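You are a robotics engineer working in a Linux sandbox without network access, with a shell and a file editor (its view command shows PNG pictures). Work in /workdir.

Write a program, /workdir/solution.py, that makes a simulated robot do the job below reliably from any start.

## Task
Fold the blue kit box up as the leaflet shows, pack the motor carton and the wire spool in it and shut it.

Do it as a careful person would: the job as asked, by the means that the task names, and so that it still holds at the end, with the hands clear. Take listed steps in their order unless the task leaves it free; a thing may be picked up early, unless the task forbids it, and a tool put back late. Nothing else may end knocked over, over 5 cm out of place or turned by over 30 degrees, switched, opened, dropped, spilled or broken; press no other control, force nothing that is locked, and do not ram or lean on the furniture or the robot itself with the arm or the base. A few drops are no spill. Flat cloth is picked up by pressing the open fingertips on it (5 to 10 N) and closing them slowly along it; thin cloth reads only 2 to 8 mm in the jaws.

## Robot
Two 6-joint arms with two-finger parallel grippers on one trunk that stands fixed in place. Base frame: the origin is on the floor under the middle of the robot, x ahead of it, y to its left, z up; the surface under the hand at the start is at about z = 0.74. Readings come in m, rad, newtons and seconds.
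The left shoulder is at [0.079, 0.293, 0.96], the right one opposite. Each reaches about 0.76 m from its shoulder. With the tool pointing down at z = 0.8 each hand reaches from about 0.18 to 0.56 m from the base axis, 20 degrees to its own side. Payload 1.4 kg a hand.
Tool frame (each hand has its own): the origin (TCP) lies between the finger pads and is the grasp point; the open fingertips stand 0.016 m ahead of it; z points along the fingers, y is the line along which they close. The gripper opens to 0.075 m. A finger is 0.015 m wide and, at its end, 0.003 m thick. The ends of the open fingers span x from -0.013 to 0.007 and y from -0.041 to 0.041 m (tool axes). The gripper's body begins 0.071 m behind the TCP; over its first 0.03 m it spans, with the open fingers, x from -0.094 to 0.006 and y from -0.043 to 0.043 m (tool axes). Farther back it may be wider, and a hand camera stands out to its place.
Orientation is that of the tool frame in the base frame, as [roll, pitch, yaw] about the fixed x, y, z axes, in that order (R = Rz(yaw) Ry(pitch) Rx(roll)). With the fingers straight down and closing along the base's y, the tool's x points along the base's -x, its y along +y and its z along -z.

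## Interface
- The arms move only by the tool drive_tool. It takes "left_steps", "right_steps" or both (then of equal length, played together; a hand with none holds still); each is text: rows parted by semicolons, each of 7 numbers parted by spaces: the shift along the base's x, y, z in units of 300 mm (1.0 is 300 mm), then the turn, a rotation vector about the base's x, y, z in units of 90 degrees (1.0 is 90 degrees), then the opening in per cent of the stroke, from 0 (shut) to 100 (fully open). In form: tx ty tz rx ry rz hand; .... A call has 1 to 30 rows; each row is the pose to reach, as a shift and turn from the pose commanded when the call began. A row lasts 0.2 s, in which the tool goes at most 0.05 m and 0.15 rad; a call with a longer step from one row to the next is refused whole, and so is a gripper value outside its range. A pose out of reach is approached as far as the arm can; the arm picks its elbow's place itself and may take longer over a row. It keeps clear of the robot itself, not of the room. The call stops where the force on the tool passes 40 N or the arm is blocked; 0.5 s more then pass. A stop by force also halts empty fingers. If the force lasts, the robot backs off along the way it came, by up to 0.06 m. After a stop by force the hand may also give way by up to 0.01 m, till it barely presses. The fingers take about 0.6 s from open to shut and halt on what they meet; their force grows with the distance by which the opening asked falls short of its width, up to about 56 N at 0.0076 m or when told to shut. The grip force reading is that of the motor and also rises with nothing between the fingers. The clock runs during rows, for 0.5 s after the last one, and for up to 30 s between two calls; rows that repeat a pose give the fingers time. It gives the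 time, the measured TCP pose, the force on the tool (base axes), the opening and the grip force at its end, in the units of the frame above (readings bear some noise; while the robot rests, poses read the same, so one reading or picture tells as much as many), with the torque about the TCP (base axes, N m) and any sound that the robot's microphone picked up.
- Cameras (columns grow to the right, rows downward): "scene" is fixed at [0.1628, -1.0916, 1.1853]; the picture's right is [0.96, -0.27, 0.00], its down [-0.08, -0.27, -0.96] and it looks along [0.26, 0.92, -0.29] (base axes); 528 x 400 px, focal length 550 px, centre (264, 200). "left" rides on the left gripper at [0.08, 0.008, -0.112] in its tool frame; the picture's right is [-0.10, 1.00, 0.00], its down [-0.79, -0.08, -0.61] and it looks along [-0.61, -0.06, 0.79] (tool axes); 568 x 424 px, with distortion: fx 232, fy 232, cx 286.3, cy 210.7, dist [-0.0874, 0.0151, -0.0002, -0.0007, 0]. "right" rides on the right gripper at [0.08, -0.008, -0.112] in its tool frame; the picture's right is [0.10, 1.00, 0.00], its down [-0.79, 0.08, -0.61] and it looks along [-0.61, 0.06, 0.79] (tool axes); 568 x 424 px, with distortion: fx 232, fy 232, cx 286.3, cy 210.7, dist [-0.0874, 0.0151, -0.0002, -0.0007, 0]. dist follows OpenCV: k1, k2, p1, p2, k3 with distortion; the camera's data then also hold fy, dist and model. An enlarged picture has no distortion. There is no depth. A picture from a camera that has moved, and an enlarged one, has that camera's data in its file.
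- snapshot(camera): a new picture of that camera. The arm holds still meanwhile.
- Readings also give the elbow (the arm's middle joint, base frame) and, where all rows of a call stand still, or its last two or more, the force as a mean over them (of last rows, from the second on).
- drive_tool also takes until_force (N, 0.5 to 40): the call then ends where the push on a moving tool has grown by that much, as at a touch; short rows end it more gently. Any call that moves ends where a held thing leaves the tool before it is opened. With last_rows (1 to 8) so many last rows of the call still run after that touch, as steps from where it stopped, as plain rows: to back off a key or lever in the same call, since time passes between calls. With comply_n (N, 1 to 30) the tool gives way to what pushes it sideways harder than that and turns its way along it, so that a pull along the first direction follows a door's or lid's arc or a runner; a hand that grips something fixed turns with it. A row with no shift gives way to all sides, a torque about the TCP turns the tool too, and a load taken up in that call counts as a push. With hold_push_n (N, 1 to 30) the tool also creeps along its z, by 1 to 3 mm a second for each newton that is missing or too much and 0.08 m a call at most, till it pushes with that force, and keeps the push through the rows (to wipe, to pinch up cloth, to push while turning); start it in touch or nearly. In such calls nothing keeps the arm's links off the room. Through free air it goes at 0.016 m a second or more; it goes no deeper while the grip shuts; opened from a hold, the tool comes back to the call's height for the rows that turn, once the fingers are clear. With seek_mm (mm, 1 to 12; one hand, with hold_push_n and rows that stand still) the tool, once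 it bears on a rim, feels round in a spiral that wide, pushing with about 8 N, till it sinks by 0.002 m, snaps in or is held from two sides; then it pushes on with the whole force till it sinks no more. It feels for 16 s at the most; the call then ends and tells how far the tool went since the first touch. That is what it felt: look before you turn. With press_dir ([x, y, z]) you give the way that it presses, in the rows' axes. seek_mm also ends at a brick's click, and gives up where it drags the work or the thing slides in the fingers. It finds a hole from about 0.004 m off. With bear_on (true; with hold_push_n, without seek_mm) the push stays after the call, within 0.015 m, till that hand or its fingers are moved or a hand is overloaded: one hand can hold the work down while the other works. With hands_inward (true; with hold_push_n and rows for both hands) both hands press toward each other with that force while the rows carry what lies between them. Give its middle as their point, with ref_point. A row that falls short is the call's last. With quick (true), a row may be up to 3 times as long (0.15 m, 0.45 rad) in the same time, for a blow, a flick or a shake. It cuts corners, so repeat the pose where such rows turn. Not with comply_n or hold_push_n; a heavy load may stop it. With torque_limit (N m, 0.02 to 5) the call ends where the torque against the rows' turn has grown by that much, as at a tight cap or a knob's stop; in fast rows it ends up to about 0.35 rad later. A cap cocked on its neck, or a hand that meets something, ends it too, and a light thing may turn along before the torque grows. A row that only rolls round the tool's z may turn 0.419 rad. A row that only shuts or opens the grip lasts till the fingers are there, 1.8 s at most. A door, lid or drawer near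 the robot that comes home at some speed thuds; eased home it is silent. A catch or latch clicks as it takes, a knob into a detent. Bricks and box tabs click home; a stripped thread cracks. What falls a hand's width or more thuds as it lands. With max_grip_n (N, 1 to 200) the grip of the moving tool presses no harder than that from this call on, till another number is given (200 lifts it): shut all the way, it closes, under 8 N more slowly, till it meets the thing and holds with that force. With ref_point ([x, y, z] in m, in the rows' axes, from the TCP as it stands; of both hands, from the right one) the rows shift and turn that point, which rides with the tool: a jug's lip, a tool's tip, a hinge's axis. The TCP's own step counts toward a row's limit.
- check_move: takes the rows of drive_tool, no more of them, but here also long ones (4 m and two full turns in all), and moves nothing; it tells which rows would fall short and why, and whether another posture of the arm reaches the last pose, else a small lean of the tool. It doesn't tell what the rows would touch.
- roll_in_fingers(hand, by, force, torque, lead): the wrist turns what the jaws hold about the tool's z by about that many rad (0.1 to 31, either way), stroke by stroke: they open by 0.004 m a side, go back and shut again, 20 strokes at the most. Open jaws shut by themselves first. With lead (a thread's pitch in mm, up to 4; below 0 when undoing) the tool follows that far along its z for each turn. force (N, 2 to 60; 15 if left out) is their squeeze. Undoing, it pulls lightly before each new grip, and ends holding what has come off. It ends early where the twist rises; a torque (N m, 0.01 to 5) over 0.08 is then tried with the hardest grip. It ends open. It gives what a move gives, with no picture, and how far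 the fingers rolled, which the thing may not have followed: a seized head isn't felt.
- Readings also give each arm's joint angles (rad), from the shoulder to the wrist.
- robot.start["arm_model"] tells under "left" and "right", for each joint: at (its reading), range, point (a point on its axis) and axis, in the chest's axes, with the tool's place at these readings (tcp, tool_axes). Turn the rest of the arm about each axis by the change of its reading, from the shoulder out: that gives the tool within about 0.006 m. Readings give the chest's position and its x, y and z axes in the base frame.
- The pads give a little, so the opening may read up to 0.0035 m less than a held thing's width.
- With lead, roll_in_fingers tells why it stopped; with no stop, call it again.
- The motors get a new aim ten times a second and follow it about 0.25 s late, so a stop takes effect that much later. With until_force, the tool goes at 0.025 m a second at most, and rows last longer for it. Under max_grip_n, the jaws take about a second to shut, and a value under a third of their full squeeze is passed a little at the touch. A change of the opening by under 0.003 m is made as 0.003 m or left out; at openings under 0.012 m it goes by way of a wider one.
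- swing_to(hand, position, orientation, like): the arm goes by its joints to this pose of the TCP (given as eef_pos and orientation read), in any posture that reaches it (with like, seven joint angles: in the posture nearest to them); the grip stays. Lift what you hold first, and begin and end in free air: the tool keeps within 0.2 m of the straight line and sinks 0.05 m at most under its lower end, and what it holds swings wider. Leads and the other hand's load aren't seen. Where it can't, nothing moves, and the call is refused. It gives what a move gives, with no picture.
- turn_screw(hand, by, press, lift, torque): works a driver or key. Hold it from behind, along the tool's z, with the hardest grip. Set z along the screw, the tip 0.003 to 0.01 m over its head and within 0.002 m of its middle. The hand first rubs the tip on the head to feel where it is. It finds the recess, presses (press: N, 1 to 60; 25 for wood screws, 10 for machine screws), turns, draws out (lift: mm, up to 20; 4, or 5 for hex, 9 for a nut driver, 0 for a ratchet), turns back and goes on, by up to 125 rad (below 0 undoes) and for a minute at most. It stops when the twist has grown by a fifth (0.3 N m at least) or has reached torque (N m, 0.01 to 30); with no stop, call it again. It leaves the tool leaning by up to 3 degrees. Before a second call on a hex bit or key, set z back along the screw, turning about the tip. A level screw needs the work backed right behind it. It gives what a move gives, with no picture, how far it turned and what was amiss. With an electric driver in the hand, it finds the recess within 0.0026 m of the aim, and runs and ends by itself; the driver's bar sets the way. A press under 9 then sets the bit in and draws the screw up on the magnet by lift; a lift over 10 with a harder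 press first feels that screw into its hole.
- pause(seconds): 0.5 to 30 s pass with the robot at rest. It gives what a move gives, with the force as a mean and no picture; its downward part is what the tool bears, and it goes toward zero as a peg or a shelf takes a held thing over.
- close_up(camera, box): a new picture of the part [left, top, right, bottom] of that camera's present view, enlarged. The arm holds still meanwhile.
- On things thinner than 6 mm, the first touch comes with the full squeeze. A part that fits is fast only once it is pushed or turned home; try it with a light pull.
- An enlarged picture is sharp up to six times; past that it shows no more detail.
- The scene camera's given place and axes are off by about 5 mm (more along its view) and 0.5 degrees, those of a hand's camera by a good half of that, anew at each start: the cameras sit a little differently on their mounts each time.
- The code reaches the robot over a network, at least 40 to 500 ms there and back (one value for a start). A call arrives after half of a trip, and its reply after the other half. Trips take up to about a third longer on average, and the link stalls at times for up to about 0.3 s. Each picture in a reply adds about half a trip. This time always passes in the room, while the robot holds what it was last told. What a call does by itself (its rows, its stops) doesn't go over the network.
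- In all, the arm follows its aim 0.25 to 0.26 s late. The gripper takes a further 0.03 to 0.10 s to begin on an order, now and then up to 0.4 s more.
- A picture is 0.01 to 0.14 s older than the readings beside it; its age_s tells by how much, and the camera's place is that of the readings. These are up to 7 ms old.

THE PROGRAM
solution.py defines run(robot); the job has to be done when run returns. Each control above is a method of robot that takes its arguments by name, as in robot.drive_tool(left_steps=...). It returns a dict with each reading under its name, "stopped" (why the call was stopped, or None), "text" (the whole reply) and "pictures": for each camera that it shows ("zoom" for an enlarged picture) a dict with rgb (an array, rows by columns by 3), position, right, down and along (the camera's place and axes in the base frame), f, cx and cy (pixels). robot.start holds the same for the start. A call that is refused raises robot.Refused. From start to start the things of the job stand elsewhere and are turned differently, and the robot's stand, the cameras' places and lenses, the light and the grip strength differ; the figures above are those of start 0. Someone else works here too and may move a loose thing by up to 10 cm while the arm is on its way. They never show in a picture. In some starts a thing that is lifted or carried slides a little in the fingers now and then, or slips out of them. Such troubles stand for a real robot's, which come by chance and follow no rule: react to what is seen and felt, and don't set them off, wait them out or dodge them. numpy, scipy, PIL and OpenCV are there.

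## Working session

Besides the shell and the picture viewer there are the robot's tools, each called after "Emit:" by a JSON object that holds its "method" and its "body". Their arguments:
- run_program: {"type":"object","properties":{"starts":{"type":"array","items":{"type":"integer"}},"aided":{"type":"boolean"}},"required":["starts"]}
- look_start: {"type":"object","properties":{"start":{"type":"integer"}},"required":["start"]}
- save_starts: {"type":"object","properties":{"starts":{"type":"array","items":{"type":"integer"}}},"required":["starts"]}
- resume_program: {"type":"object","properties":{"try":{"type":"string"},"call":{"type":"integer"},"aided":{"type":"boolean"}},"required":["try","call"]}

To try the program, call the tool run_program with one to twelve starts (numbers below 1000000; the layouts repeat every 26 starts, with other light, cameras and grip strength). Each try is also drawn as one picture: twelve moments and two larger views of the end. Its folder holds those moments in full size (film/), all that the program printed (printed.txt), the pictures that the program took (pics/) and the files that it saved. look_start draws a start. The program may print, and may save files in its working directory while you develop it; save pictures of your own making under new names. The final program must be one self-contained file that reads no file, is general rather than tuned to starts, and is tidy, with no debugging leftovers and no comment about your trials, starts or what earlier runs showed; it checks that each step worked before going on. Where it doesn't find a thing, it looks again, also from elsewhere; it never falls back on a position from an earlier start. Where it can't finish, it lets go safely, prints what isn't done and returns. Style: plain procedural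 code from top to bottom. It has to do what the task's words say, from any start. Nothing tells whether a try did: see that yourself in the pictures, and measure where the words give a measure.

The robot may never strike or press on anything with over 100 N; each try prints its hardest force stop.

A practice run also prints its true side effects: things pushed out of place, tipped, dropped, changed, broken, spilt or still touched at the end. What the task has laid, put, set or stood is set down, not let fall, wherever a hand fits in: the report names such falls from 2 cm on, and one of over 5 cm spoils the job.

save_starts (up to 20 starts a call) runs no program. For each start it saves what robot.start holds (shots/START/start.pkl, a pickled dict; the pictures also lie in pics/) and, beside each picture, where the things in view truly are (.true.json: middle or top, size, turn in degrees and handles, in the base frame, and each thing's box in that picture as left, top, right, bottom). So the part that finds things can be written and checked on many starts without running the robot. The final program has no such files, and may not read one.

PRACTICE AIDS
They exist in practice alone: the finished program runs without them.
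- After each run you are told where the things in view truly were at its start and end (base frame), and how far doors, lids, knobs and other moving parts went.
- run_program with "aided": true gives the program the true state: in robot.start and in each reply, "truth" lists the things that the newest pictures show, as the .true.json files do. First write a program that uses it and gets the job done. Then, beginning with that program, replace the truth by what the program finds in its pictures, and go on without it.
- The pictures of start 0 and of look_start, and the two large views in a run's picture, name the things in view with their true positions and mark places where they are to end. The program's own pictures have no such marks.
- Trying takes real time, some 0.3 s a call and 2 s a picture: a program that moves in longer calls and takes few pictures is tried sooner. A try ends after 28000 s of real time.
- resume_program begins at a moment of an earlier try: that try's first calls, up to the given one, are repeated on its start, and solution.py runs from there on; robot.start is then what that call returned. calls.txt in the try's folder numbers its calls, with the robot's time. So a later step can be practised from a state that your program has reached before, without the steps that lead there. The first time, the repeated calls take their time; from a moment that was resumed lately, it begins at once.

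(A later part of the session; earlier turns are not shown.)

```bash
cd /workdir && cat src/c_see.py
```

```text
# ---------------------------------------------------------------- seeing

def project(picture, points):
    """Pixels of points given in the camera's axes."""
    x, y = (points[..., i] / np.maximum(points[..., 2], 1) for i in range(2))
    k1, k2, p1, p2 = picture["dist"][:4]
    square = np.minimum(x * x + y * y, 4)
    radial = 1 + k1 * square + k2 * square * square
    x, y = (x * radial + 2 * p1 * x * y + p2 * (square + 2 * x * x),
            y * radial + 2 * p2 * x * y + p1 * (square + 2 * y * y))
    return np.stack([picture["cx"] + picture["f"] * x, picture["cy"] + picture["f"] * y], -1) - 0.5


def rays(picture, pixels):
    flat = (np.asarray(pixels, float) + 0.5 - [picture["cx"], picture["cy"]]) / picture["f"]
    flat = cv2.undistortPointsIter(flat.reshape(-1, 1, 2), np.eye(3), np.array(picture["dist"], float),
                                   None, None, (cv2.TERM_CRITERIA_COUNT, 12, 0))
    return np.insert(flat.reshape(-1, 2), 2, 1, 1)


def sample(image, pixels, outside=0):
    pixels = pixels.astype("f4")
    return cv2.remap(image, pixels[..., 0], pixels[..., 1], cv2.INTER_LINEAR, borderValue=outside)


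def hand_hulls(gap):
    """Convex pieces of a gripper in tool axes, each given by sections of (z, least x, most x, least y, most y)."""
    pieces = [[(z, -95, 9, -45, 45) for z in (-58, -85)], [(z, -75, -14, -30, 30) for z in (-80, -200)]]
    for side in (1, -1):
        inner = side * gap / 2
        finger = [(z, x, 7, inner, inner + side * thick) for z, x, thick in
                  ((17, -8, 3), (-10, -34, 7), (-45, -70, 24), (-66, -95, 25))]
        pieces += [finger[i:i + 2] for i in range(3)]
    return [np.array([(x, y, z) for z, *span in piece for x in span[:2] for y in span[2:]]) for piece in pieces]


def camera_pose(hand, picture, errors):
    """The true axes and place of the camera that took a picture, in base axes."""
    arm = S.arm[hand]
    axes, place = camera_frame(picture)
    tool = axes @ arm.camera_axes.T
    shift, rotation = pose_error(hand, joints(hand), errors)
    mounted = rotation @ tool @ from_rotvec(errors[9:12])
    return (mounted @ arm.camera_axes,
            place - tool @ arm.camera + shift + rotation @ tool @ errors[6:9] + mounted @ arm.camera)


def take_picture(hand):
    """A picture with its measures of blue and the mask of what the two grippers hide."""
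    picture = dict(S.robot.snapshot(camera=HAND[hand])["pictures"][HAND[hand]])
    rgb = picture["rgb"].astype("f4")
    blue = rgb @ np.float32([-0.25, -0.75, 1])
    picture["blue"] = cv2.GaussianBlur(blue, (0, 0), 0.6)
    picture["share"] = cv2.GaussianBlur(blue, (0, 0), 0.8) / (cv2.GaussianBlur(rgb[..., 2], (0, 0), 0.8) + 12)
    picture["hidden"] = hidden = np.zeros(blue.shape, "f4")
    axes, place = camera_pose(hand, picture, S.state[ERRORS[hand]])
    for other in HAND:
        tip, tool, gap = to_base(fingertip(other))
        for hull in hand_hulls(gap):
            points = (hull[:, None] + (hull - hull[:, None]) * np.linspace(0, 1, 5)[:, None, None, None]).reshape(-1, 3)
            points = ((points - TIP) @ tool.T + tip - place) @ axes
            points = points[(points[:, 2] > 10) & (length(points[:, :2]) < 2 * points[:, 2])]
            if len(points) > 2:
                outline = cv2.convexHull(np.round(project(picture, points)).astype(np.int32))
                cv2.fillPoly(hidden, [outline], 1)
                cv2.polylines(hidden, [outline], True, 1, 8)
    return picture


def box_in_camera(hand, picture, state):
    axes, place = camera_pose(hand, picture, state[ERRORS[hand]])
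    rotation, origin = box_frame(state[-3:])
    return axes.T @ rotation, axes.T @ (origin - place)


def cast(angles, origin, directions):
    """The panel that each ray meets first, and whether it meets one of its printed faces."""
    nearest, number = np.full(len(directions), np.inf), np.full(len(directions), -1)
    on_face = np.zeros(len(directions), bool)
    for i, (panel, (rotation, shift)) in enumerate(zip(PANELS.values(), fold(angles).values())):
        start, way = rotation.T @ (origin - shift), directions @ rotation
        normals = np.vstack([Z, -Z, np.insert(panel.normals, 2, 0, 1)])
        slope = way @ normals.T + 1e-12
        depth = (np.r_[CARD / 2, CARD / 2, panel.offsets] - normals @ start) / slope
        entries = np.where(slope < 0, depth, -np.inf)
        entry = entries.max(1)
        hit = (entry > 0) & (entry < np.minimum(nearest, np.where(slope > 0, depth, np.inf).min(1)))
        face = entries.argmax(1) < 2
        for slot in [] if panel.parent else SLOTS:
            spot = (start + way * entry[:, None])[:, :2]
            face &= ~((spot > slot.min(0)) & (spot < slot.max(0))).all(1)
        nearest[hit], number[hit], on_face[hit] = entry[hit], i, face[hit]
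    return number, on_face


def visible_rims(picture, rotation, shift, angles, chosen=slice(None)):
    """Rim points where blue should meet something else: their place, pixel, outward direction and panel."""
    samples = RIM_SAMPLES[chosen]
    numbers, faces = samples[:, 0].astype(int), samples[:, 1:2]
    points, axes = folded_points(angles, numbers, np.c_[samples[:, 2:4], faces * CARD / 2])
    eye, seen = -rotation.T @ shift, points @ rotation.T + shift
    pixels = project(picture, seen)
    facing = ((eye - points) * axes[:, :, 2] * faces).sum(1) > 0.12 * length(seen)
    keep = (facing & (length(seen[:, :2]) < 1.9 * seen[:, 2]) & (pixels > 3).all(1)
            & (pixels < np.array(picture["blue"].shape[::-1]) - 4).all(1))
    points, pixels, numbers, faces = points[keep], pixels[keep], numbers[keep], faces[keep]
    if not keep.any():
        return points, pixels, pixels, numbers
    rims = np.einsum("nij,nj->ni", axes[keep, :, :2], samples[keep, 4:])
    along = project(picture, (points + rims) @ rotation.T + shift) - pixels
    outward = along[:, ::-1] * [-1, 1] * faces / (length(along)[:, None] + 1e-9)
    probes = np.vstack([pixels + distance * outward for distance in (-1.2, 0.6, 1.6)])
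    met, on_face = (part.reshape(3, -1) for part in cast(angles, eye, rays(picture, probes) @ rotation))
    keep = (met[0] == numbers) & on_face[0] & ~on_face[1:].any(0) & (sample(picture["hidden"], pixels[None])[0] == 0)
    return points[keep], pixels[keep], outward[keep], numbers[keep]


def find_rims(picture, pixels, outward, reach):
    """How far outward from each pixel the blue really ends, and whether such an edge was found."""
    steps = np.arange(-reach - 2, reach + 2.1, 0.5)
    lines = pixels[:, None] + steps[:, None] * outward[:, None]
    blue, share = sample(picture["blue"], lines), sample(picture["share"], lines)
    hidden = sample(picture["hidden"], lines, 1)
    drop, inside = blue[:, 2:-6] - blue[:, 6:-2], share[:, :-8]
    good = (inside > 0.2) & (np.minimum(share[:, 8:], share[:, 6:-2]) < 0.6 * inside) & (drop > 4)
    good &= (hidden[:, 8:] + hidden[:, :-8] == 0) & (drop >= np.roll(drop, 1, 1)) & (drop > np.roll(drop, -1, 1))
    score = good * np.minimum(drop / np.maximum(blue[:, :-8], 8), 0.7) / (1 + (steps[4:-4] / reach) ** 2)
    row, best = np.arange(len(pixels)), score[:, 1:-1].argmax(1) + 1
    before, peak, after = (drop[row, best + i] for i in (-1, 0, 1))
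    offset = 0.25 * (after - before) / np.maximum(2 * peak - before - after, 1e-3)
    return steps[4:-4][best] + np.clip(offset, -0.5, 0.5), score[row, best] > 0.1


def hangs_on(name):
    """Which of the panels move with this one."""
    return np.array([name in panel.chain for panel in PANELS.values()])


def fit_box(picture, rotation, shift, angles, spread, free, reaches):
    """Fit the box's pose in the camera, and the angles of the `free` panels, to the rims in a picture.

    `spread` is the covariance of the pose beforehand; `free` gives the spread of each angle.
    """
    angles, change = dict(angles), np.zeros(6 + len(free))
    prior = np.diag(np.r_[np.zeros(6), 1 / np.radians(list(free.values())) ** 2])
    prior[:6, :6] = np.linalg.inv(spread)
    for reach in reaches:
        points, pixels, outward, numbers = visible_rims(picture, rotation, shift, angles)
        if len(points) < 20:
            return SimpleNamespace(count=0, quality=0, change=change[:6])
        offsets, found = find_rims(picture, pixels, outward, reach)
        slope = np.stack([((project(picture, (points + axis) @ rotation.T + shift) - pixels) * outward).sum(1)
                          for axis in (U, V, Z)], 1)
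        columns, places = [slope, np.cross(points, slope)], fold(angles)
        for name in free:
            panel, (axes, origin) = PANELS[name], places[name]
            motion = np.cross(axes @ panel.axis, points - axes @ panel.point - origin)
            columns.append((hangs_on(name)[numbers] * (motion * slope).sum(1))[:, None])
        jacobian, step = np.hstack(columns), np.zeros(len(change))
        for i in range(6):
            misfit = (offsets - jacobian @ step) / max(0.7, 0.5 * reach * 0.7 ** i)
            weights = found / ((1 + misfit ** 2) * max(1, reach / 3)) ** 2
            information = jacobian.T @ (jacobian * weights[:, None]) + prior
            step = np.linalg.solve(information, jacobian.T @ (weights * offsets) - prior @ change)
        rotation, shift, change = rotation @ from_rotvec(step[3:6]), shift + rotation @ step[:3], change + step
        angles.update({name: angles[name] + np.degrees(bend) for name, bend in zip(free, step[6:])})
    matched = found & (np.abs(offsets - jacobian @ step) < 1.2)
    return SimpleNamespace(rotation=rotation, shift=shift, angles=angles, change=change[:6], count=matched.sum(),
                           quality=matched.mean(), matched=matched, numbers=numbers,
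                           spread=np.linalg.inv(information)[:6, :6])


def scan_angle(picture, fit, name):
    """The angle at which a panel, with all that hangs on it, best matches the rims and the blue of the picture."""
    chosen = hangs_on(name)[RIM_SAMPLES[:, 0].astype(int)]
    grid = 6 * np.argwhere(picture["hidden"][::6, ::6] == 0)
    blue, ways = picture["share"][tuple(grid.T)] > 0.2, rays(picture, grid[:, ::-1]) @ fit.rotation
    tried, scores = np.arange(-12, 115, 3.0), []
    for angle in tried:
        angles = {**fit.angles, name: angle}
        _, pixels, outward, _ = visible_rims(picture, fit.rotation, fit.shift, angles, chosen)
        found = find_rims(picture, pixels, outward, 3)[1] if len(pixels) else np.zeros(0)
        wrong = np.sum(blue != (cast(angles, -fit.rotation.T @ fit.shift, ways)[0] >= 0))
        scores.append(np.sum(found - 0.4) - 0.7 * wrong - 0.03 * abs(angle - S.angles[name]))
    return tried[np.argmax(scores)]


def search_box(hand, picture, distance, angle):
    """The place within this distance and angle of the expected one at which the box covers the most blue."""
    points = folded_points(S.angles, FACE_SAMPLES[:, 0], np.insert(FACE_SAMPLES[:, 1:], 2, 0, 1))[0]
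    axes, eye = camera_pose(hand, picture, S.state[ERRORS[hand]])
    blue = np.where(picture["hidden"] > 0, 0.4, picture["share"] > 0.2).astype("f4")
    best = S.state[-3:]
    for step, part in ((16, 3), (4, 1)):
        grid = np.mgrid[-distance:distance + 1:step, -distance:distance + 1:step, :1].reshape(3, -1).T
        candidates = []
        for heading in best[2] + np.arange(-angle, angle + 0.1, step / 2.5):
            rotation, origin = box_frame([*best[:2], heading])
            seen = ((points[::part] @ rotation.T + origin - eye) @ axes + (grid @ axes)[:, None]).astype("f4")
            scores = sample(blue, project(picture, seen), 0.4).mean(1)
            candidates.append((scores.max(), *(origin + grid[scores.argmax()])[:2], heading))
        best, distance, angle = np.array(max(candidates)[1:]), 20, 8
    return best


def match_box(hand, picture, place, moved, tipped, unknown):
    """Fit the box to a picture, starting from a place; gives the fit and the filter's state after it."""
    state, covariance = np.r_[S.state[:-3], place], S.covariance.copy()
    covariance[-3:, -3:] += np.diag([moved, moved, moved / 2.5]) ** 2
    rotation, shift = box_in_camera(hand, picture, state)
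    jacobian = np.zeros((6, len(state)))
    for i in np.r_[ERRORS[hand], 44:47]:
        moved_rotation, moved_shift = box_in_camera(hand, picture, state + 1e-4 * (np.arange(47) == i))
        jacobian[:, i] = np.r_[rotation.T @ (moved_shift - shift), to_rotvec(rotation.T @ moved_rotation)] / 1e-4
    noise = np.array([0.6, 0.6, 0.45, 0.0025, 0.0025, 0.0025]) + tipped * np.array([0, 0, 1.5, 0.017, 0.017, 0])
    spread = jacobian @ covariance @ jacobian.T + np.diag(noise ** 2)
    free = {name: 8 if abs(angle) > 3 else 2 for name, angle in S.angles.items() if name not in S.locked}
    fit = fit_box(picture, rotation, shift, S.angles, spread, free, (24, 16, 10, 6, 4, 3, 2))
    for name in unknown:
        if fit.count:
            fit.angles.update({other: S.angles[other] for other, panel in PANELS.items() if name in panel.chain})
            fit.angles[name], change = scan_angle(picture, fit, name), fit.change
            fit = fit_box(picture, fit.rotation, fit.shift, fit.angles, spread, free, (9, 6, 4, 3, 2))
            fit.change = fit.change + change
    gain = covariance @ jacobian.T @ np.linalg.inv(spread)
    fit.trusted = fit.count > 60 and fit.quality > 0.5 and fit.change @ np.linalg.solve(spread, fit.change) < 40
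    for name in unknown if fit.trusted else ():
        matched = fit.matched[hangs_on(name)[fit.numbers]]
        fit.trusted &= matched.sum() >= max(7, 0.45 * len(matched))
    if fit.trusted:
        fit.state, fit.covariance = state + gain @ fit.change, covariance - gain @ (spread - fit.spread) @ gain.T
    return fit


def look(hand, *unknown, moved=10, tipped=0.3, distance=130, angle=45):
    """Find the box in this hand's picture; that also refines the arm's errors and the panels' angles.

    The box may have moved by about `moved`, and tipped by `tipped`; the `unknown` panels may be at any angle.
    """
    picture = take_picture(hand)
    fit = match_box(hand, picture, S.state[-3:], moved, tipped, unknown)
    if not fit.trusted or fit.quality < 0.7:
        other = match_box(hand, picture, search_box(hand, picture, distance, angle), 25, tipped, unknown)
        if other.trusted and (not fit.trusted or other.count > 1.15 * fit.count):
            fit = other
    if fit.trusted:
        S.state, S.covariance, S.angles, S.matched = fit.state, fit.covariance, fit.angles, fit.count
    return fit.trusted


def item_pattern(name, heading):
    """An item's colour measure seen from above, at 2 mm a pixel: a green disc, or a yellow label with a dark stripe."""
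    x, y = np.mgrid[-48:49:2, -48:49:2]
    if name == "spool":
        return np.clip((25.5 - np.hypot(x, y)) / 3, 0, 1).astype("f4")
    along, across = x * cos(heading) + y * sin(heading), y * cos(heading) - x * sin(heading)
    inside = np.clip((1 - np.maximum(np.abs(along) - 35, np.abs(across) - 22.5)) / 2, 0, 1)
    return (inside * np.clip((across + 9) / 2, -1, 1)).astype("f4")


def find_item(hand, name, near, distance, floor=0):
    """Look for an item within a distance of a point; gives its x, y and heading in base axes, or None."""
    picture, item = take_picture(hand), ITEMS[name]
    red, green, blue = cv2.GaussianBlur(picture["rgb"].astype("f4"), (0, 0), 0.7).transpose(2, 0, 1)
    if name == "spool":
        colour = np.clip((green - np.maximum(red, blue)) / (green + 15), 0, 0.4) ** 1.5
    else:
        colour = (green - blue) / (red + 15)
    span = np.arange(-distance - 48, distance + 49, 2)
    grid = np.stack(np.meshgrid(near[0] + span, near[1] + span, TABLE + floor + item.seen_at, indexing="ij"), -1)
    axes, eye = camera_pose(hand, picture, S.state[ERRORS[hand]])
    points = (grid[:, :, 0] - eye) @ axes
    pixels = project(picture, points)
    unseen = (sample(picture["hidden"], pixels, 1) > 0) | (length(points[..., :2]) > 1.8 * points[..., 2])
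    plan = sample(colour, pixels)
    plain = unseen | (sample(picture["share"], pixels) > 0.2)
    plan[plain] = np.median(plan[~plain]) if (~plain).any() else 0
    # An item is whole in view, and stands out in its colour from all that lies around it.
    smooth = cv2.GaussianBlur(plan, (0, 0), 4)
    ring = cv2.circle(np.zeros((71, 71), "u1"), (35, 35), item.ring // 2, 1)
    alone = cv2.dilate(smooth, np.ones((9, 9), "u1")) - cv2.dilate(smooth, ring)
    covered = [cv2.filter2D(unseen.astype("f4"), -1, part / part.sum()) for part in (np.ones((29, 29)), ring)]
    likely = ((alone > item.contrast) & (covered[0] < 0.05) & (covered[1] < 0.25))[24:-24, 24:-24]
    matches = []
    for heading in range(0, 1 if name == "spool" else 360, 4):
        score = cv2.matchTemplate(plan, item_pattern(name, heading), cv2.TM_CCOEFF_NORMED) * likely
        i, j = np.unravel_index(score.argmax(), score.shape)
        matches.append((score[i, j], *grid[i + 24, j + 24, 0, :2], heading, alone[i + 24, j + 24]))
    S.match = max(matches)
    return np.array(max(matches)[1:4]) if max(matches)[0] > item.likeness else None
```

```bash
cd /workdir && cat src/d_moves.py
```

```text
# ---------------------------------------------------------------- handling

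SHOULDERS = {LEFT: np.array([60, 300]), RIGHT: np.array([60, -300])}
WALL_GRIP = np.array([-73.4, 10, 15]), upright(-90), 0


def outward(hand, point):
    """The heading and the distance of a point, in base axes, from this hand's shoulder."""
    x, y = point[:2] - SHOULDERS[hand]
    return np.degrees(np.arctan2(y, x)), np.hypot(x, y)


def over_table(hand, point, height, wedge=None, gap=0, lean=0):
    """A pose over a point in base axes, leaning as far as the reach demands; `wedge` may be turned half round."""
    heading, distance = outward(hand, np.array(point))
    wedge = heading if wedge is None else heading + wrap(2 * (wedge - heading)) / 2
    axes = upright(wedge, max(lean, (distance - 410) * 0.17), heading)
    return to_box((np.array([*point[:2], TABLE + height]), axes, gap))


def viewpoint(aim, wedge, lean, towards, distance=280):
    """The pose from which the camera sees a point just clear of the fingers; all is given in base axes."""
    axes = upright(wedge, lean, towards)
    return to_box((aim + axes @ ([-80, 0, 128] - distance * np.array([-0.45, 0, 0.89])), axes, 0))


def inspect(hand, *unknown, aim=(0, 0, 0), **options):
    """Look at the box from above, and from other places if that fails."""
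    rotation, origin = box_frame()
    for wedge, lean, distance in ((0, 20, 280), (-45, 25, 300), (30, 20, 340)):
        travel(hand, viewpoint(origin + rotation @ aim + 50 * hand * V, wedge * hand, lean, -60 * hand, distance))
        if look(hand, *unknown, **options):
            return
    raise Unfinished("the box is not to be seen")


def hold_down(hand, point, axes=None, force=12):
    """Keep the box in place with one hand, and find it with the other; False if it has been moved meanwhile."""
    press(hand, point, box_frame()[0].T @ upright(0, 22, -72 * hand) if axes is None else axes, force)
    inspect(-hand)
    return length(fingertip(hand)[0] - point) < 18


def withdraw(hand):
    rise(hand)
    park(hand)


def holds_card(hand):
    return 1 < jaw_gap(hand) < 6


def scoop(hand, name, along, toward, width):
    """Slide the lower finger under a panel whose edge stands a little off the table, and pinch it."""
    def pinch(radius, gap):
        return on_panel(name, 32, along, radius, toward, 25, gap, others={"front": 0, "top": 0})

    def low(radius, height):
        away = PANELS[name].away
        return shifted(pinch(0, 45), 23.7 * (Z * cos(32) - away * sin(32)) + radius * away + (height - 1.5) * Z)

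    travel(hand, low(width + 35, 60))
    move(hand, low(width + 22, 20))
    move(hand, low(width + 16, 0), step=10)
    move(hand, low(width + 16, 5.5))
    settle(hand, low(17, 5), 3, (1, 1, 0), step=6)
    relax(hand)
    normal = Z * cos(32) - PANELS[name].away * sin(32)
    move(hand, *(shifted(pinch(14, gap), gap / 2 * normal) for gap in (34, 22, 10, 0)), dwell=0.6)
    return holds_card(hand)


def grasp(hand, pose, gap=40, distance=70):
    """Come along the fingers with open jaws, and shut them at a pose."""
    pose = shifted(pose, gap=gap)
    travel(hand, backed(pose, distance))
    settle(hand, pose, 3)
    set_jaws(hand, 0, max_grip_n=200)


def let_go(hand, gap=24, distance=70):
    """Take the load off the fingers, open them and back away."""
    relax(hand)
    pose = shifted(fingertip(hand), gap=S.arm[hand].command[2])
    move(hand, pose)
    set_jaws(hand, gap, 0.4, max_grip_n=200)
    move(hand, backed(shifted(pose, gap=gap), distance))


def steps(first, last, step=7.5):
    return np.linspace(first, last, int(abs(last - first) / step) + 2)[1:]


def overfold(hand, name, pose_at, first, last, rest, sink=0):
    """Swing a pinched panel too far, wait until its crease has set, and let it go where it should rest."""
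    move(hand, *(shifted(pose_at(angle), -sink * Z) for angle in steps(first, last)), dwell=4)
    move(hand, *(pose_at(angle) for angle in steps(last, rest)))
    let_go(hand)
    S.angles[name] = rest


def carried(pose, place, share=1):
    """A pose that is fixed to the box, when that has gone a share of the way to a place in base axes."""
    return to_box(to_base(pose, S.state[-3:] + share * (np.array(place) - S.state[-3:])))


def pitched(pose, angle):
    """A pose that is fixed to the box, when that is tipped forward over its front edge."""
    return shifted(swung(pose, turn(V, -angle), -77 * U), -angle / 6 * Z)


def is_at(place, distance=15, angle=5):
    return length(S.state[-3:-1] - place[:2]) < distance and abs(S.state[-1] - place[2]) < angle


def take_box(place):
    """Grip the front wall with the right hand, slide the box to a place and hold it down there."""
    inspect(RIGHT)
    grasp(RIGHT, WALL_GRIP, distance=85)
    if not 6 < jaw_gap(RIGHT) < 13:
        return False
    relax(RIGHT)
    move(RIGHT, shifted(WALL_GRIP, 3 * Z))
    settle(RIGHT, shifted(carried(WALL_GRIP, place), 3 * Z), 4, (1, 1, 0), step=20)
    S.state[-3:] = place
    move(RIGHT, shifted(WALL_GRIP, -14 * Z))
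    return 6 < jaw_gap(RIGHT) < 13


def locate(name):
    """Find an item, first where it was seen last and then all over its side of the table."""
    hand = ITEMS[name].hand
    spots = [(x, y * hand) for x, y in ((430, 260), (430, 130), (430, 390), (530, 230), (330, 260), (480, 0))]
    for spot in [S.items[name][:2]] + spots if name in S.items else spots:
        travel(hand, backed(over_table(hand, spot, 0, gap=STROKE), 150))
        place = find_item(hand, name, spot, 170)
        if place is not None:
            S.items[name] = place
            return
    raise Unfinished(f"the {name} is not to be seen")


def holds_item(name):
    return abs(jaw_gap(ITEMS[name].hand) - ITEMS[name].width) < 7


def pick(name):
    """Take an item from the table, after a last look from right above it."""
    hand = ITEMS[name].hand
    locate(name)
    for _ in range(4):
        expected = S.items[name]
        wedge = expected[2] if name == "carton" else None
        travel(hand, backed(over_table(hand, expected, 5, wedge, STROKE), 125))
        place = find_item(hand, name, expected, 120)
        if place is None:
            locate(name)
            continue
        S.items[name] = place
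        if length(place[:2] - expected[:2]) < 15:
            pose = over_table(hand, place, 5, place[2] if name == "carton" else None, STROKE)
            settle(hand, backed(pose, 40), 3)
            move(hand, pose, step=15)
            if fingertip(hand)[0][2] < 15:
                set_jaws(hand, 0, 1, max_grip_n=20)
                if holds_item(name):
                    return True
            let_go(hand, STROKE)
    return False


def put(name, *way):
    """Carry the held item along a way and set it down at the last pose; False if it slipped out."""
    hand = ITEMS[name].hand
    relax(hand)
    for pose in [shifted(fingertip(hand), 14 * Z, 0), *way[:-1]]:
        settle(hand, pose, 4, step=22)
        if not holds_item(name):
            break
    else:
        move(hand, way[-1], step=10)
    held = holds_item(name)
    S.items[name] = to_base(fingertip(hand))[0]
    let_go(hand, min(STROKE, ITEMS[name].width + 20), 90)
    return held
```

```bash
cd /workdir && cat src/e_steps.py
```

```text
# ---------------------------------------------------------------- the steps

# Places of the box, as x, y and heading, at which the arms can reach what each step needs.
LENGTHWISE = 385, 0, 0
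CROSSWISE = 405, -20, 88
LID_TO_LEFT_ARM = 430, -55, 103
LID_AWAY = 420, -60, 55


def find_blank():
    for hand in HAND:
        park(hand)
    found = 0
    for hand in HAND:
        for x, y, wedge in ((440, 50, 0), (440, -30, -50), (480, 120, 20), (400, -100, 0)):
            travel(hand, viewpoint(np.array([x, y * hand, TABLE]), wedge * hand, 20, -45 * hand, 340))
            if look(hand, moved=3 if found else 60, tipped=0, distance=190, angle=70):
                found += 1
                if found % 2 == 0:
                    break
        park(hand)
    return found >= 3


def set_aside(name):
    """Move an item out of the way of the blank, close over the table."""
    hand, spot = ITEMS[name].hand, ITEMS[name].aside
    locate(name)
    if length(S.items[name][:2] - spot) > 45 and pick(name):
        put(name, over_table(hand, spot, 19), over_table(hand, spot, 3))
        locate(name)
    park(hand)
    return length(S.items[name][:2] - spot) <= 45


def lay_straight():
    """Drag the blank into place with a fingertip on each of its sides."""
    inspect(RIGHT, tipped=0)
    if not is_at(LENGTHWISE):
        park(RIGHT)
        start, way = S.state[-3:].copy(), LENGTHWISE - S.state[-3:]
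        spots = {hand: (np.array([-55, 108 * hand, 0]), np.eye(3), 0) for hand in HAND}
        axes = {hand: over_table(hand, to_base(spots[hand])[0], 0, lean=10)[1] for hand in HAND}

        def fingers(share, height):
            place = start + way * [min(1, 1.5 * share), min(1, 1.5 * share), share]
            return {hand: [(carried(spots[hand], place)[0] + height * Z, axes[hand], 0)] for hand in HAND}

        for hand, poses in fingers(0, 60).items():
            travel(hand, poses[0])
        move_together(fingers(0, 12))
        move_together(fingers(0, -4), step=8)
        count = int(max(length(way[:2]) / 15, abs(way[2]) / 7)) + 1
        for share in np.minimum(1, np.arange(1, count + 5) / count):
            move_together(fingers(share, -4), step=10)
            errors = [correct(hand, fingers(share, -4)[hand][0], (1, 1, 0), 0.7, 30) for hand in HAND]
            if share == 1 and max(errors) < 4:
                break
        for hand in HAND:
            relax(hand)
        move_together({hand: [shifted(fingertip(hand), height * Z, 0) for height in (2, 70)] for hand in HAND})
        S.state[-3:] = LENGTHWISE
        park(LEFT)
        inspect(RIGHT, tipped=0, moved=20)
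    return is_at(LENGTHWISE)


def calibrate():
    """Look at the blank in many postures, which tells how each arm departs from its readings."""
    views = ((0, 15, -45), (55, 25, -20), (10, 45, -90), (-60, 45, -130), (-140, 30, -45), (-100, 20, -90),
             (-90, 40, 10), (-20, 35, 40))
    found = {}
    for hand in (RIGHT, LEFT):
        found[hand] = 0
        for wedge, lean, towards in views:
            travel(hand, viewpoint(box_frame()[1] + 20 * U, wedge * hand, lean, towards * hand))
            found[hand] += look(hand, moved=0.1, tipped=0)
        park(hand)
    return min(found.values()) >= 5


def lever_blank():
    """With the left side held down, catch the right edge on a finger pad and flick it up, so that it stays raised."""
    def finger(v, z):
        axes = upright(0, 10, 90)
        return np.array([-20, v, z]) + 38.7 * axes[:, 1], axes, STROKE

    travel(RIGHT, finger(-155, 45))
    move(RIGHT, finger(-145, -6), step=8)
    move(RIGHT, finger(-110, -4), step=4)
    arc = [finger(86.5 - 216.5 * cos(a) + 20 * cos(a / 2), 4 + 216.5 * sin(a) - 20 * sin(a / 2))
           for a in (10, 21, 33, 42)]
    move(RIGHT, *arc, *arc[-1:] * 5, *arc[-2::-1], finger(-150, 45), step=145, quick=True)
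    move(RIGHT, finger(-150, 90))
    inspect(RIGHT, tipped=4)


def side_pose(side, angle):
    return on_panel(HAND[side] + " side", angle, 5, 16, U, 25)


def take_side(side):
    name = HAND[side] + " side"
    if S.angles[name] < 40:
        return 32 * scoop(side, name, 5, U, 43)
    grasp(side, side_pose(side, S.angles[name]))
    return S.angles[name] * holds_card(side)


def fold_right_side():
    """Fold the right side up; lifting the blank by it first also starts the left side's crease."""
    inspect(LEFT, "left side", "right side")
    if not hold_down(LEFT, (-10, 112, CARD), force=14):
        return False
    if S.angles["right side"] < 10:
        lever_blank()
    if not take_side(RIGHT):
        return False

    def lifted(tilt, angle):
        return shifted(side_pose(RIGHT, angle), 173 * np.array([0, 1 - cos(tilt), sin(tilt)]))

    move(RIGHT, *(lifted(*pair) for pair in ((10, 40), (20, 50), (30, 60), (36, 70))), dwell=2)
    withdraw(LEFT)
    move(RIGHT, *(lifted(*pair) for pair in ((24, 70), (12, 75), (0, 80))))
    overfold(RIGHT, "right side", lambda angle: side_pose(RIGHT, angle), 80, 140, 80, 7)
    S.angles["left side"] = 16
    park(RIGHT)
    inspect(LEFT, "right side", "left side")
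    return S.angles["right side"] > 70 and S.angles["left side"] > 8


def fold_left_side():
    park(LEFT)
    inspect(RIGHT, "left side")
    if not hold_down(RIGHT, (10, -40, CARD)):
        return False
    angle = take_side(LEFT)
    if not angle:
        return False
    withdraw(RIGHT)
    overfold(LEFT, "left side", lambda angle: side_pose(LEFT, angle), angle, 140, 80, 7)
    park(LEFT)
    inspect(RIGHT, "left side")
    return S.angles["left side"] > 70


def square_side(side):
    """Fold a side still farther with the other hand, which reaches it from across the base."""
    name, hand = HAND[side] + " side", -side
    park(side)
    inspect(hand, name)

    def pose_at(angle):
        return on_panel(name, angle, -10, 24, U, np.interp(angle, [80, 140], [18, 4]))

    grasp(hand, pose_at(S.angles[name]))
    if not holds_card(hand):
        return False
    overfold(hand, name, pose_at, S.angles[name], 152, 86, 4)
    inspect(hand, name)
    return S.angles[name] > 76


def roll_flap(hand, name, along, radius, toward, first, last, flip=False, slant=90):
    """Pinch an ear or a wing with the fingers along its crease, and fold it by rolling the wrist."""
    def pose_at(angle):
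        return on_panel(name, angle, along, radius, toward, slant, flip=flip)

    first = max(first, S.angles[name])
    grasp(hand, (pose_at(S.angles[name])[0], pose_at(first)[1], 0), 40 + (first - S.angles[name]) / 2.5, 75)
    if not holds_card(hand):
        return False
    overfold(hand, name, pose_at, first, last, 0.58 * last)
    return True


def fold_front_ear(side):
    name = HAND[side] + " front ear"
    inspect(-side, name)
    if not hold_down(-side, (150, -55 * side, CARD)):
        return False
    if not roll_flap(side, name, 106 * side, 35, -side * V, 36, 160, slant=100):
        return False
    inspect(side, name)
    withdraw(-side)
    return S.angles[name] > 84


def turn_crosswise():
    """Turn the box by its right side; tipping it forward meanwhile starts the front wall's crease."""
    park(LEFT)
    inspect(RIGHT, "front")

    def pose_at(angle):
        return on_panel("right side", angle, -10, 16, U, 12)

    angle = S.angles["right side"]
    grasp(RIGHT, pose_at(angle))
    if not holds_card(RIGHT):
        return False
    relax(RIGHT)
    way = ((10, 0), (18, 0.1), (20, 0.3), (20, 0.5), (20, 0.7), (22, 0.85), (27, 1))
    poses = [carried(pitched(pose_at(angle + share * (95 - angle)), pitch), CROSSWISE, share) for pitch, share in way]
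    move(RIGHT, *poses)
    correct(RIGHT, poses[-1], (1, 1, 0))
    S.state[-3:] = CROSSWISE
    move(RIGHT, pitched(pose_at(95), 27), dwell=2)
    move(RIGHT, *(pitched(pose_at(95), pitch) for pitch in (15, 7, 0)))
    let_go(RIGHT, 40)
    S.angles["front"] = 10
    inspect(RIGHT, "front", moved=20)
    return is_at(CROSSWISE, 25, 7) and S.angles["front"] > 6


def crease_front_wall():
    """Raise the front wall by the inner wall's edge, then fold the inner wall over."""
    def pose_at(front, inner):
        return on_panel("inner", inner - 8, 10, 14, -V, 28, others={"front": front, "top": 8})

    inspect(LEFT, "front")
    if not hold_down(LEFT, (55, 0, CARD), upright(-80, 45, -165)):
        return False
    if S.angles["front"] + S.angles["inner"] < 40:
        scoop(RIGHT, "inner", 10, -V, 44.5)
    else:
        grasp(RIGHT, pose_at(S.angles["front"], S.angles["top"] + S.angles["inner"]))
    if not holds_card(RIGHT):
        return False
    relax(RIGHT)
    move(RIGHT, *(shifted(pose_at(angle, 12), angle / 7 * U) for angle in (30, 50, 70, 90, 98)), dwell=3)
    move(RIGHT, pose_at(80, 10), pose_at(58, 10), shifted(pose_at(40, 45), -5 * Z),
         shifted(pose_at(22, 80), (-4, 0, -10)))
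    withdraw(LEFT)
    move(RIGHT, *(shifted(pose_at(front, inner), -14 * Z) for front, inner in ((10, 115), (4, 145))), dwell=3)
    move(RIGHT, pose_at(22, 105), pose_at(35, 72))
    let_go(RIGHT)
    S.angles.update(front=35, top=2, inner=65)
    inspect(RIGHT, "front", "inner")
    return S.angles["front"] > 28 and S.angles["top"] + S.angles["inner"] > 50


def straddle(u, z, lean, gap):
    """The open right hand astride the front wall, given by the tip of the finger that stays outside."""
    axes = upright(-90, lean, 0)
    return np.array([u, -39, z]) + gap / 2 * axes[:, 1], axes, gap


def holds_wall():
    return 7 < jaw_gap(RIGHT) < 13


def touch_ridge():
    """Feel for the narrow ridge of the rolled wall with the left fingertip; gives the pose that rests on it."""
    for u in (-71, -76, -66):
        ridge = np.array([u, 70, 50]), upright(160, 28, -115), 0
        relax(LEFT)
        move(LEFT, shifted(fingertip(LEFT), max(0, 62 - fingertip(LEFT)[0][2]) * Z, 0))
        settle(LEFT, shifted(ridge, 6 * Z), 1.5)
        push(LEFT, ridge, -4 * Z)
        if length(fingertip(LEFT)[0] - ridge[0]) < 5:
            return ridge
    return None


def press_tabs_home():
    """Bear on the ridge harder and harder, while the right hand keeps the wall loosely together and slides down it."""
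    beside = np.array([10, 120, 120]), upright(-150, 35, -125), 0
    above = np.array([-58, 90, 85]), upright(160, 28, -115), 0
    move(LEFT, beside)
    look(LEFT, tipped=1)
    travel(LEFT, above)
    ridge, grip = touch_ridge(), shifted(fingertip(RIGHT), gap=0)
    for force in (14, 23, 26, 29, 32) if ridge else ():
        push(LEFT, ridge, -force * Z, dwell=force / 20)
        if force > 20 and not S.clicks:
            push(RIGHT, grip, -force / 3 * Z, dwell=1.4, max_grip_n=1)
        if S.clicks or fingertip(LEFT)[0][2] < 30:
            break
    push(RIGHT, grip, -3 * Z)
    relax(LEFT)
    move(LEFT, shifted(fingertip(LEFT), gap=0), shifted(above, (-10, -15, -20)), above, step=20)
    travel(LEFT, beside)


def lock_front_wall():
    """Curl the wall over the ears between the open jaws, then press its top down until the tabs click home."""
    lift = [straddle(u, z, 46, 43) for u, z in ((-160, 90), (-155, 31), (-110, 31), (-92, 29))]
    curl = [straddle(-78, *row) for row in ((27, 46, 43), (24, 42, 43), (19, 37, 42), (15, 32, 39), (14, 27, 34),
                                            (14, 22, 29), (14, 17, 24), (14, 7, 17), (14, 0, 12))]
    inspect(LEFT)
    if not hold_down(LEFT, (55, 0, CARD), upright(-80, 45, -165)):
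        return False
    travel(RIGHT, lift[0])
    settle(RIGHT, lift[1], 3)
    move(RIGHT, *lift[2:], step=15)
    for pose in curl:
        push(RIGHT, pose, (4, 0, -3))
        if correct(RIGHT, pose, (0, 0.5, 1), 0.7) > 3:
            move(RIGHT, pose)
    set_jaws(RIGHT, 0, 1)
    relax(RIGHT)
    push(RIGHT, shifted(fingertip(RIGHT), gap=0), -3 * Z, dwell=1, max_grip_n=3)
    rolled = {"front": 90, "top": 57, "inner": 121, "left side": 90, "right side": 90,
              "left front ear": 90, "right front ear": 90}
    S.angles.update(rolled)
    S.locked = {"base", *rolled}
    if holds_wall():
        rise(LEFT)
    for _ in range(2):
        if holds_wall() and not S.clicks:
            press_tabs_home()
    if not S.clicks:
        relax(RIGHT)
        move(RIGHT, *curl[::-1], *lift[::-1], step=8, max_grip_n=200)
        S.angles.update(front=50, top=28, inner=75)
        S.locked = {"base"}
        return False
    park(LEFT)
    let_go(RIGHT, 40, 85)
    S.angles.update(top=80, inner=99)
    return True


def fold_back_ear(side):
    name = HAND[side] + " back ear"
    park(LEFT)
    inspect(RIGHT, name)
    if not hold_down(RIGHT, (-62, 10, 44), upright(-90, 50, 0)):
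        return False
    if not roll_flap(LEFT, name, 106.5 * side, 36 if side == LEFT else 41, -side * V, 20 * (side == LEFT), 162,
                     flip=side == RIGHT):
        return False
    inspect(LEFT, name)
    rise(RIGHT, 100)
    return S.angles[name] > 84


def behind_lid(angle, radius):
    """The left fingertip on the outside of the lid, where that and the back wall stand in one plane."""
    point = np.array([76.5 + radius * cos(angle) + 7 * sin(angle), 10, 1.5 + radius * sin(angle) - 7 * cos(angle)])
    return point, upright(-90, 90 - min(angle + 27, 60), 180), 0


def reach_under_lid():
    pose = behind_lid(9, 172)
    travel(LEFT, shifted(pose, (95, 0, 130)))
    move(LEFT, shifted(pose, (80, 0, 12)), shifted(pose, (50, 0, 3)), pose)


def raise_back_wall():
    """Tip the box forward, so that a finger gets under the lid, and push lid and back wall upright."""
    park(LEFT)
    if not take_box(LID_TO_LEFT_ARM):
        return False
    inspect(LEFT, "back", aim=(80, 0, 40))
    move(RIGHT, pitched(WALL_GRIP, 16))
    reach_under_lid()
    move(RIGHT, shifted(WALL_GRIP, -14 * Z))
    arc = ((25, 180), (45, 190), (70, 190), (85, 170), (92, 140), (98, 120), (106, 110))
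    move(LEFT, *(behind_lid(*pair) for pair in arc), step=20, dwell=4)
    move(LEFT, *(behind_lid(*pair) for pair in ((90, 150), (70, 200), (60, 260))))
    S.angles.update(back=42, lid=7)
    inspect(LEFT, "back", aim=(100, 0, 90))
    return S.angles["back"] > 28


def fold_wing(side):
    name = HAND[side] + " wing"
    if not roll_flap(LEFT, name, 228, 24, -U, 15 * (side == LEFT), 150):
        return False
    inspect(LEFT, name, aim=(100, 0, 90))
    return S.angles[name] > 76


def fold_lid_flap():
    """Bring the lid down by its flap, fold that over against the table, and raise the lid again."""
    def pose_at(back, flap, lid=0):
        return on_panel("flap", flap, 25, 16, -V, 15, others={"back": back, "lid": lid})

    back, flap = S.angles["back"], S.angles["flap"]
    grasp(LEFT, pose_at(back, flap, S.angles["lid"]))
    if not holds_card(LEFT):
        return False
    relax(LEFT)
    move(LEFT, *(pose_at(back * (1 - share), flap + share * (80 - flap)) for share in (0.25, 0.5, 0.75, 1)))
    move(LEFT, *(shifted(pose_at(0, angle), -5 * Z) for angle in steps(80, 139)), dwell=4)
    move(LEFT, pose_at(0, 110), pose_at(5, 85), pose_at(20, 80), pose_at(48, 76), dwell=3)
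    move(LEFT, pose_at(26, 80))
    let_go(LEFT)
    S.angles.update(back=20, lid=6, flap=77)
    inspect(LEFT, "back", "flap", aim=(100, 0, 60))
    return S.angles["flap"] > 62


def move_box(place):
    park(LEFT)
    if S.arm[RIGHT].command[2] == 0 and 6 < jaw_gap(RIGHT) < 13:
        let_go(RIGHT, 40, 85)
    take_box(place)
    let_go(RIGHT, 40, 85)
    inspect(RIGHT)
    return is_at(place, 20, 6)


def pack(name):
    """Carry an item close over the table, lift it just over the wall and set it down in the box."""
    hand = ITEMS[name].hand
    inspect(hand)
    park(-hand)
    if not pick(name):
        return False
    spot, outside = ((10, 35, 0), (0, 150, 0)) if hand == LEFT else ((-5, -38, 0), (-135, -38, 0))
    rotation, origin = box_frame()
    spot, outside, wedge = origin + rotation @ spot, origin + rotation @ outside, S.state[-1] - 90
    put(name, *(over_table(hand, point, height, wedge)
                for point, height in ((outside, 19), (outside, 62), (spot, 62), (spot, 5))))
    travel(hand, backed(over_table(hand, spot, 0, gap=STROKE), 150))
    place = find_item(hand, name, spot, 40, CARD)
    park(hand)
    return place is not None


def on_lid(angle, clear=1.5):
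    """The left fingertip on the middle of the lid, where the back wall is upright."""
    point = np.array([76.5 - 80 * sin(angle) + clear * cos(angle), 10, 45 + 80 * cos(angle) + clear * sin(angle)])
    return point, upright(-90, 90 - min(50 + 0.6 * angle, 75), 180), 0


def on_flap(lid, flap):
    """The right fingertip on the outside of the lid's flap, and always clear of the front wall."""
    rotation, shift = fold({**S.angles, "back": 90, "lid": lid, "flap": flap})["flap"]
    return rotation @ [np.interp(lid, [74, 81], [283, 277]), 10, -4] + shift, upright(-90, 45, 0), 0


def lid_angle():
    """How far the lid is down, going by the left fingertip on it."""
    u, _, z = fingertip(LEFT)[0]
    return np.degrees(np.arctan2(76.5 - u, z - 46))


def tuck_flap():
    """Bend the flap inward with the right fingertip, and lower the lid until the flap is behind the front wall."""
    for flap in (70, 90, 108):
        settle(RIGHT, on_flap(lid_angle(), flap), 3, limit=30, step=10)
    for _ in range(9):
        angle = min(lid_angle() + 4, 81)
        poses = {LEFT: [on_lid(angle)], RIGHT: [on_flap(angle, 110)]}
        move_together(poses, step=6)
        if lid_angle() > 78.5:
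            break
        correct(LEFT, poses[LEFT][0], (0, 0, 1), limit=45)
        correct(RIGHT, poses[RIGHT][0], gain=0.6, limit=30)
    relax(RIGHT)
    away = fingertip(RIGHT)
    move(RIGHT, shifted(away, (-15, 0, 8), 0), shifted(away, (-55, 0, 60), 0), step=10)


def lid_is_shut():
    """Tell whether the picture shows a shut box or one that has sprung open."""
    fits = []
    for back, lid, flap in ((90, 92, 87), (52, 46, 80)):
        S.angles.update(back=back, lid=lid, flap=flap)
        inspect(RIGHT, "lid")
        fits.append((S.matched, dict(S.angles)))
    S.angles = max(fits, key=lambda fit: fit[0])[1]
    return S.angles["back"] > 80 and S.angles["lid"] > 86


def shut_lid():
    """Push the lid over with the left hand, while the right one stops the box and then tucks the flap in."""
    inspect(RIGHT, "back")
    stop = np.array([-85, 10, 6]), upright(-90, 25, 0), 0
    travel(RIGHT, shifted(stop, (-15, 0, 80)))
    move(RIGHT, shifted(stop, (-8, 0, 8)))
    settle(RIGHT, stop)
    reach_under_lid()
    move(LEFT, *(behind_lid(*pair) for pair in ((30, 172), (50, 172), (70, 170), (85, 150), (92, 130))), step=20)
    move(LEFT, *(shifted(on_lid(angle, 6), -angle / 6 * U) for angle in (10, 25, 40, 55, 65)), step=15)
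    say('   stop finger', fingertip(RIGHT)[0])
    S.state[-3:-1] += (fingertip(RIGHT)[0][0] + 81) * box_frame()[0][:2, 0]
    move(RIGHT, shifted(stop, (-15, 0, 14)), (np.array([-115, 10, 70]), upright(-90, 45, 0), 0))
    settle(LEFT, on_lid(64), 2.5, (0.3, 0, 1), 30)
    tuck_flap()
    push(LEFT, on_lid(88), (-1, 0, -3), step=4)
    relax(LEFT)
    push(LEFT, on_lid(92), (-2, 0, -8), dwell=5)
    withdraw(LEFT)
    shut = lid_is_shut()
    park(RIGHT)
    return shut


STEPS = [
    ("find the blank", find_blank),
    ("move the carton out of the way", lambda: set_aside("carton")),
    ("move the spool out of the way", lambda: set_aside("spool")),
    ("lay the blank straight", lay_straight),
    ("calibrate the hands", calibrate),
    ("fold the right side up", fold_right_side),
    ("fold the left side up", fold_left_side),
    ("square the right side", lambda: square_side(RIGHT)),
    ("square the left side", lambda: square_side(LEFT)),
    ("fold the left front ear in", lambda: fold_front_ear(LEFT)),
    ("fold the right front ear in", lambda: fold_front_ear(RIGHT)),
    ("turn the box", turn_crosswise),
    ("fold the front wall up", crease_front_wall),
    ("roll the front wall over and lock it", lock_front_wall),
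    ("fold the left back ear in", lambda: fold_back_ear(LEFT)),
    ("fold the right back ear in", lambda: fold_back_ear(RIGHT)),
    ("fold the back wall up", raise_back_wall),
    ("fold the left wing", lambda: fold_wing(LEFT)),
    ("fold the right wing", lambda: fold_wing(RIGHT)),
    ("fold the lid's flap", fold_lid_flap),
    ("turn the box for packing", lambda: move_box(LID_AWAY)),
    ("pack the carton", lambda: pack("carton")),
    ("pack the spool", lambda: pack("spool")),
    ("turn the box for shutting", lambda: move_box(LID_TO_LEFT_ARM)),
    ("shut the lid", shut_lid),
]


def clear_hands():
    """Let go of whatever is held, and take both hands off the work."""
    for hand in HAND:
        if jaw_gap(hand) > 1 and S.arm[hand].command[2] == 0:
            let_go(hand, min(STROKE, jaw_gap(hand) + 25))
        withdraw(hand)


def attempt(step):
    for _ in range(3):
        if step():
            return True
        clear_hands()
    return False


def run(robot):
    begin(robot)
    for number, (_, step) in enumerate(STEPS):
        try:
            done = attempt(step)
        except (Unfinished, robot.Refused) as reason:
            print(f"Stopped: {reason}")
            clear_hands()
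            done = False
        if not done:
            print("Not done: " + "; ".join(text for text, _ in STEPS[number:]))
            return
    print("The box is folded, packed and shut.")
```

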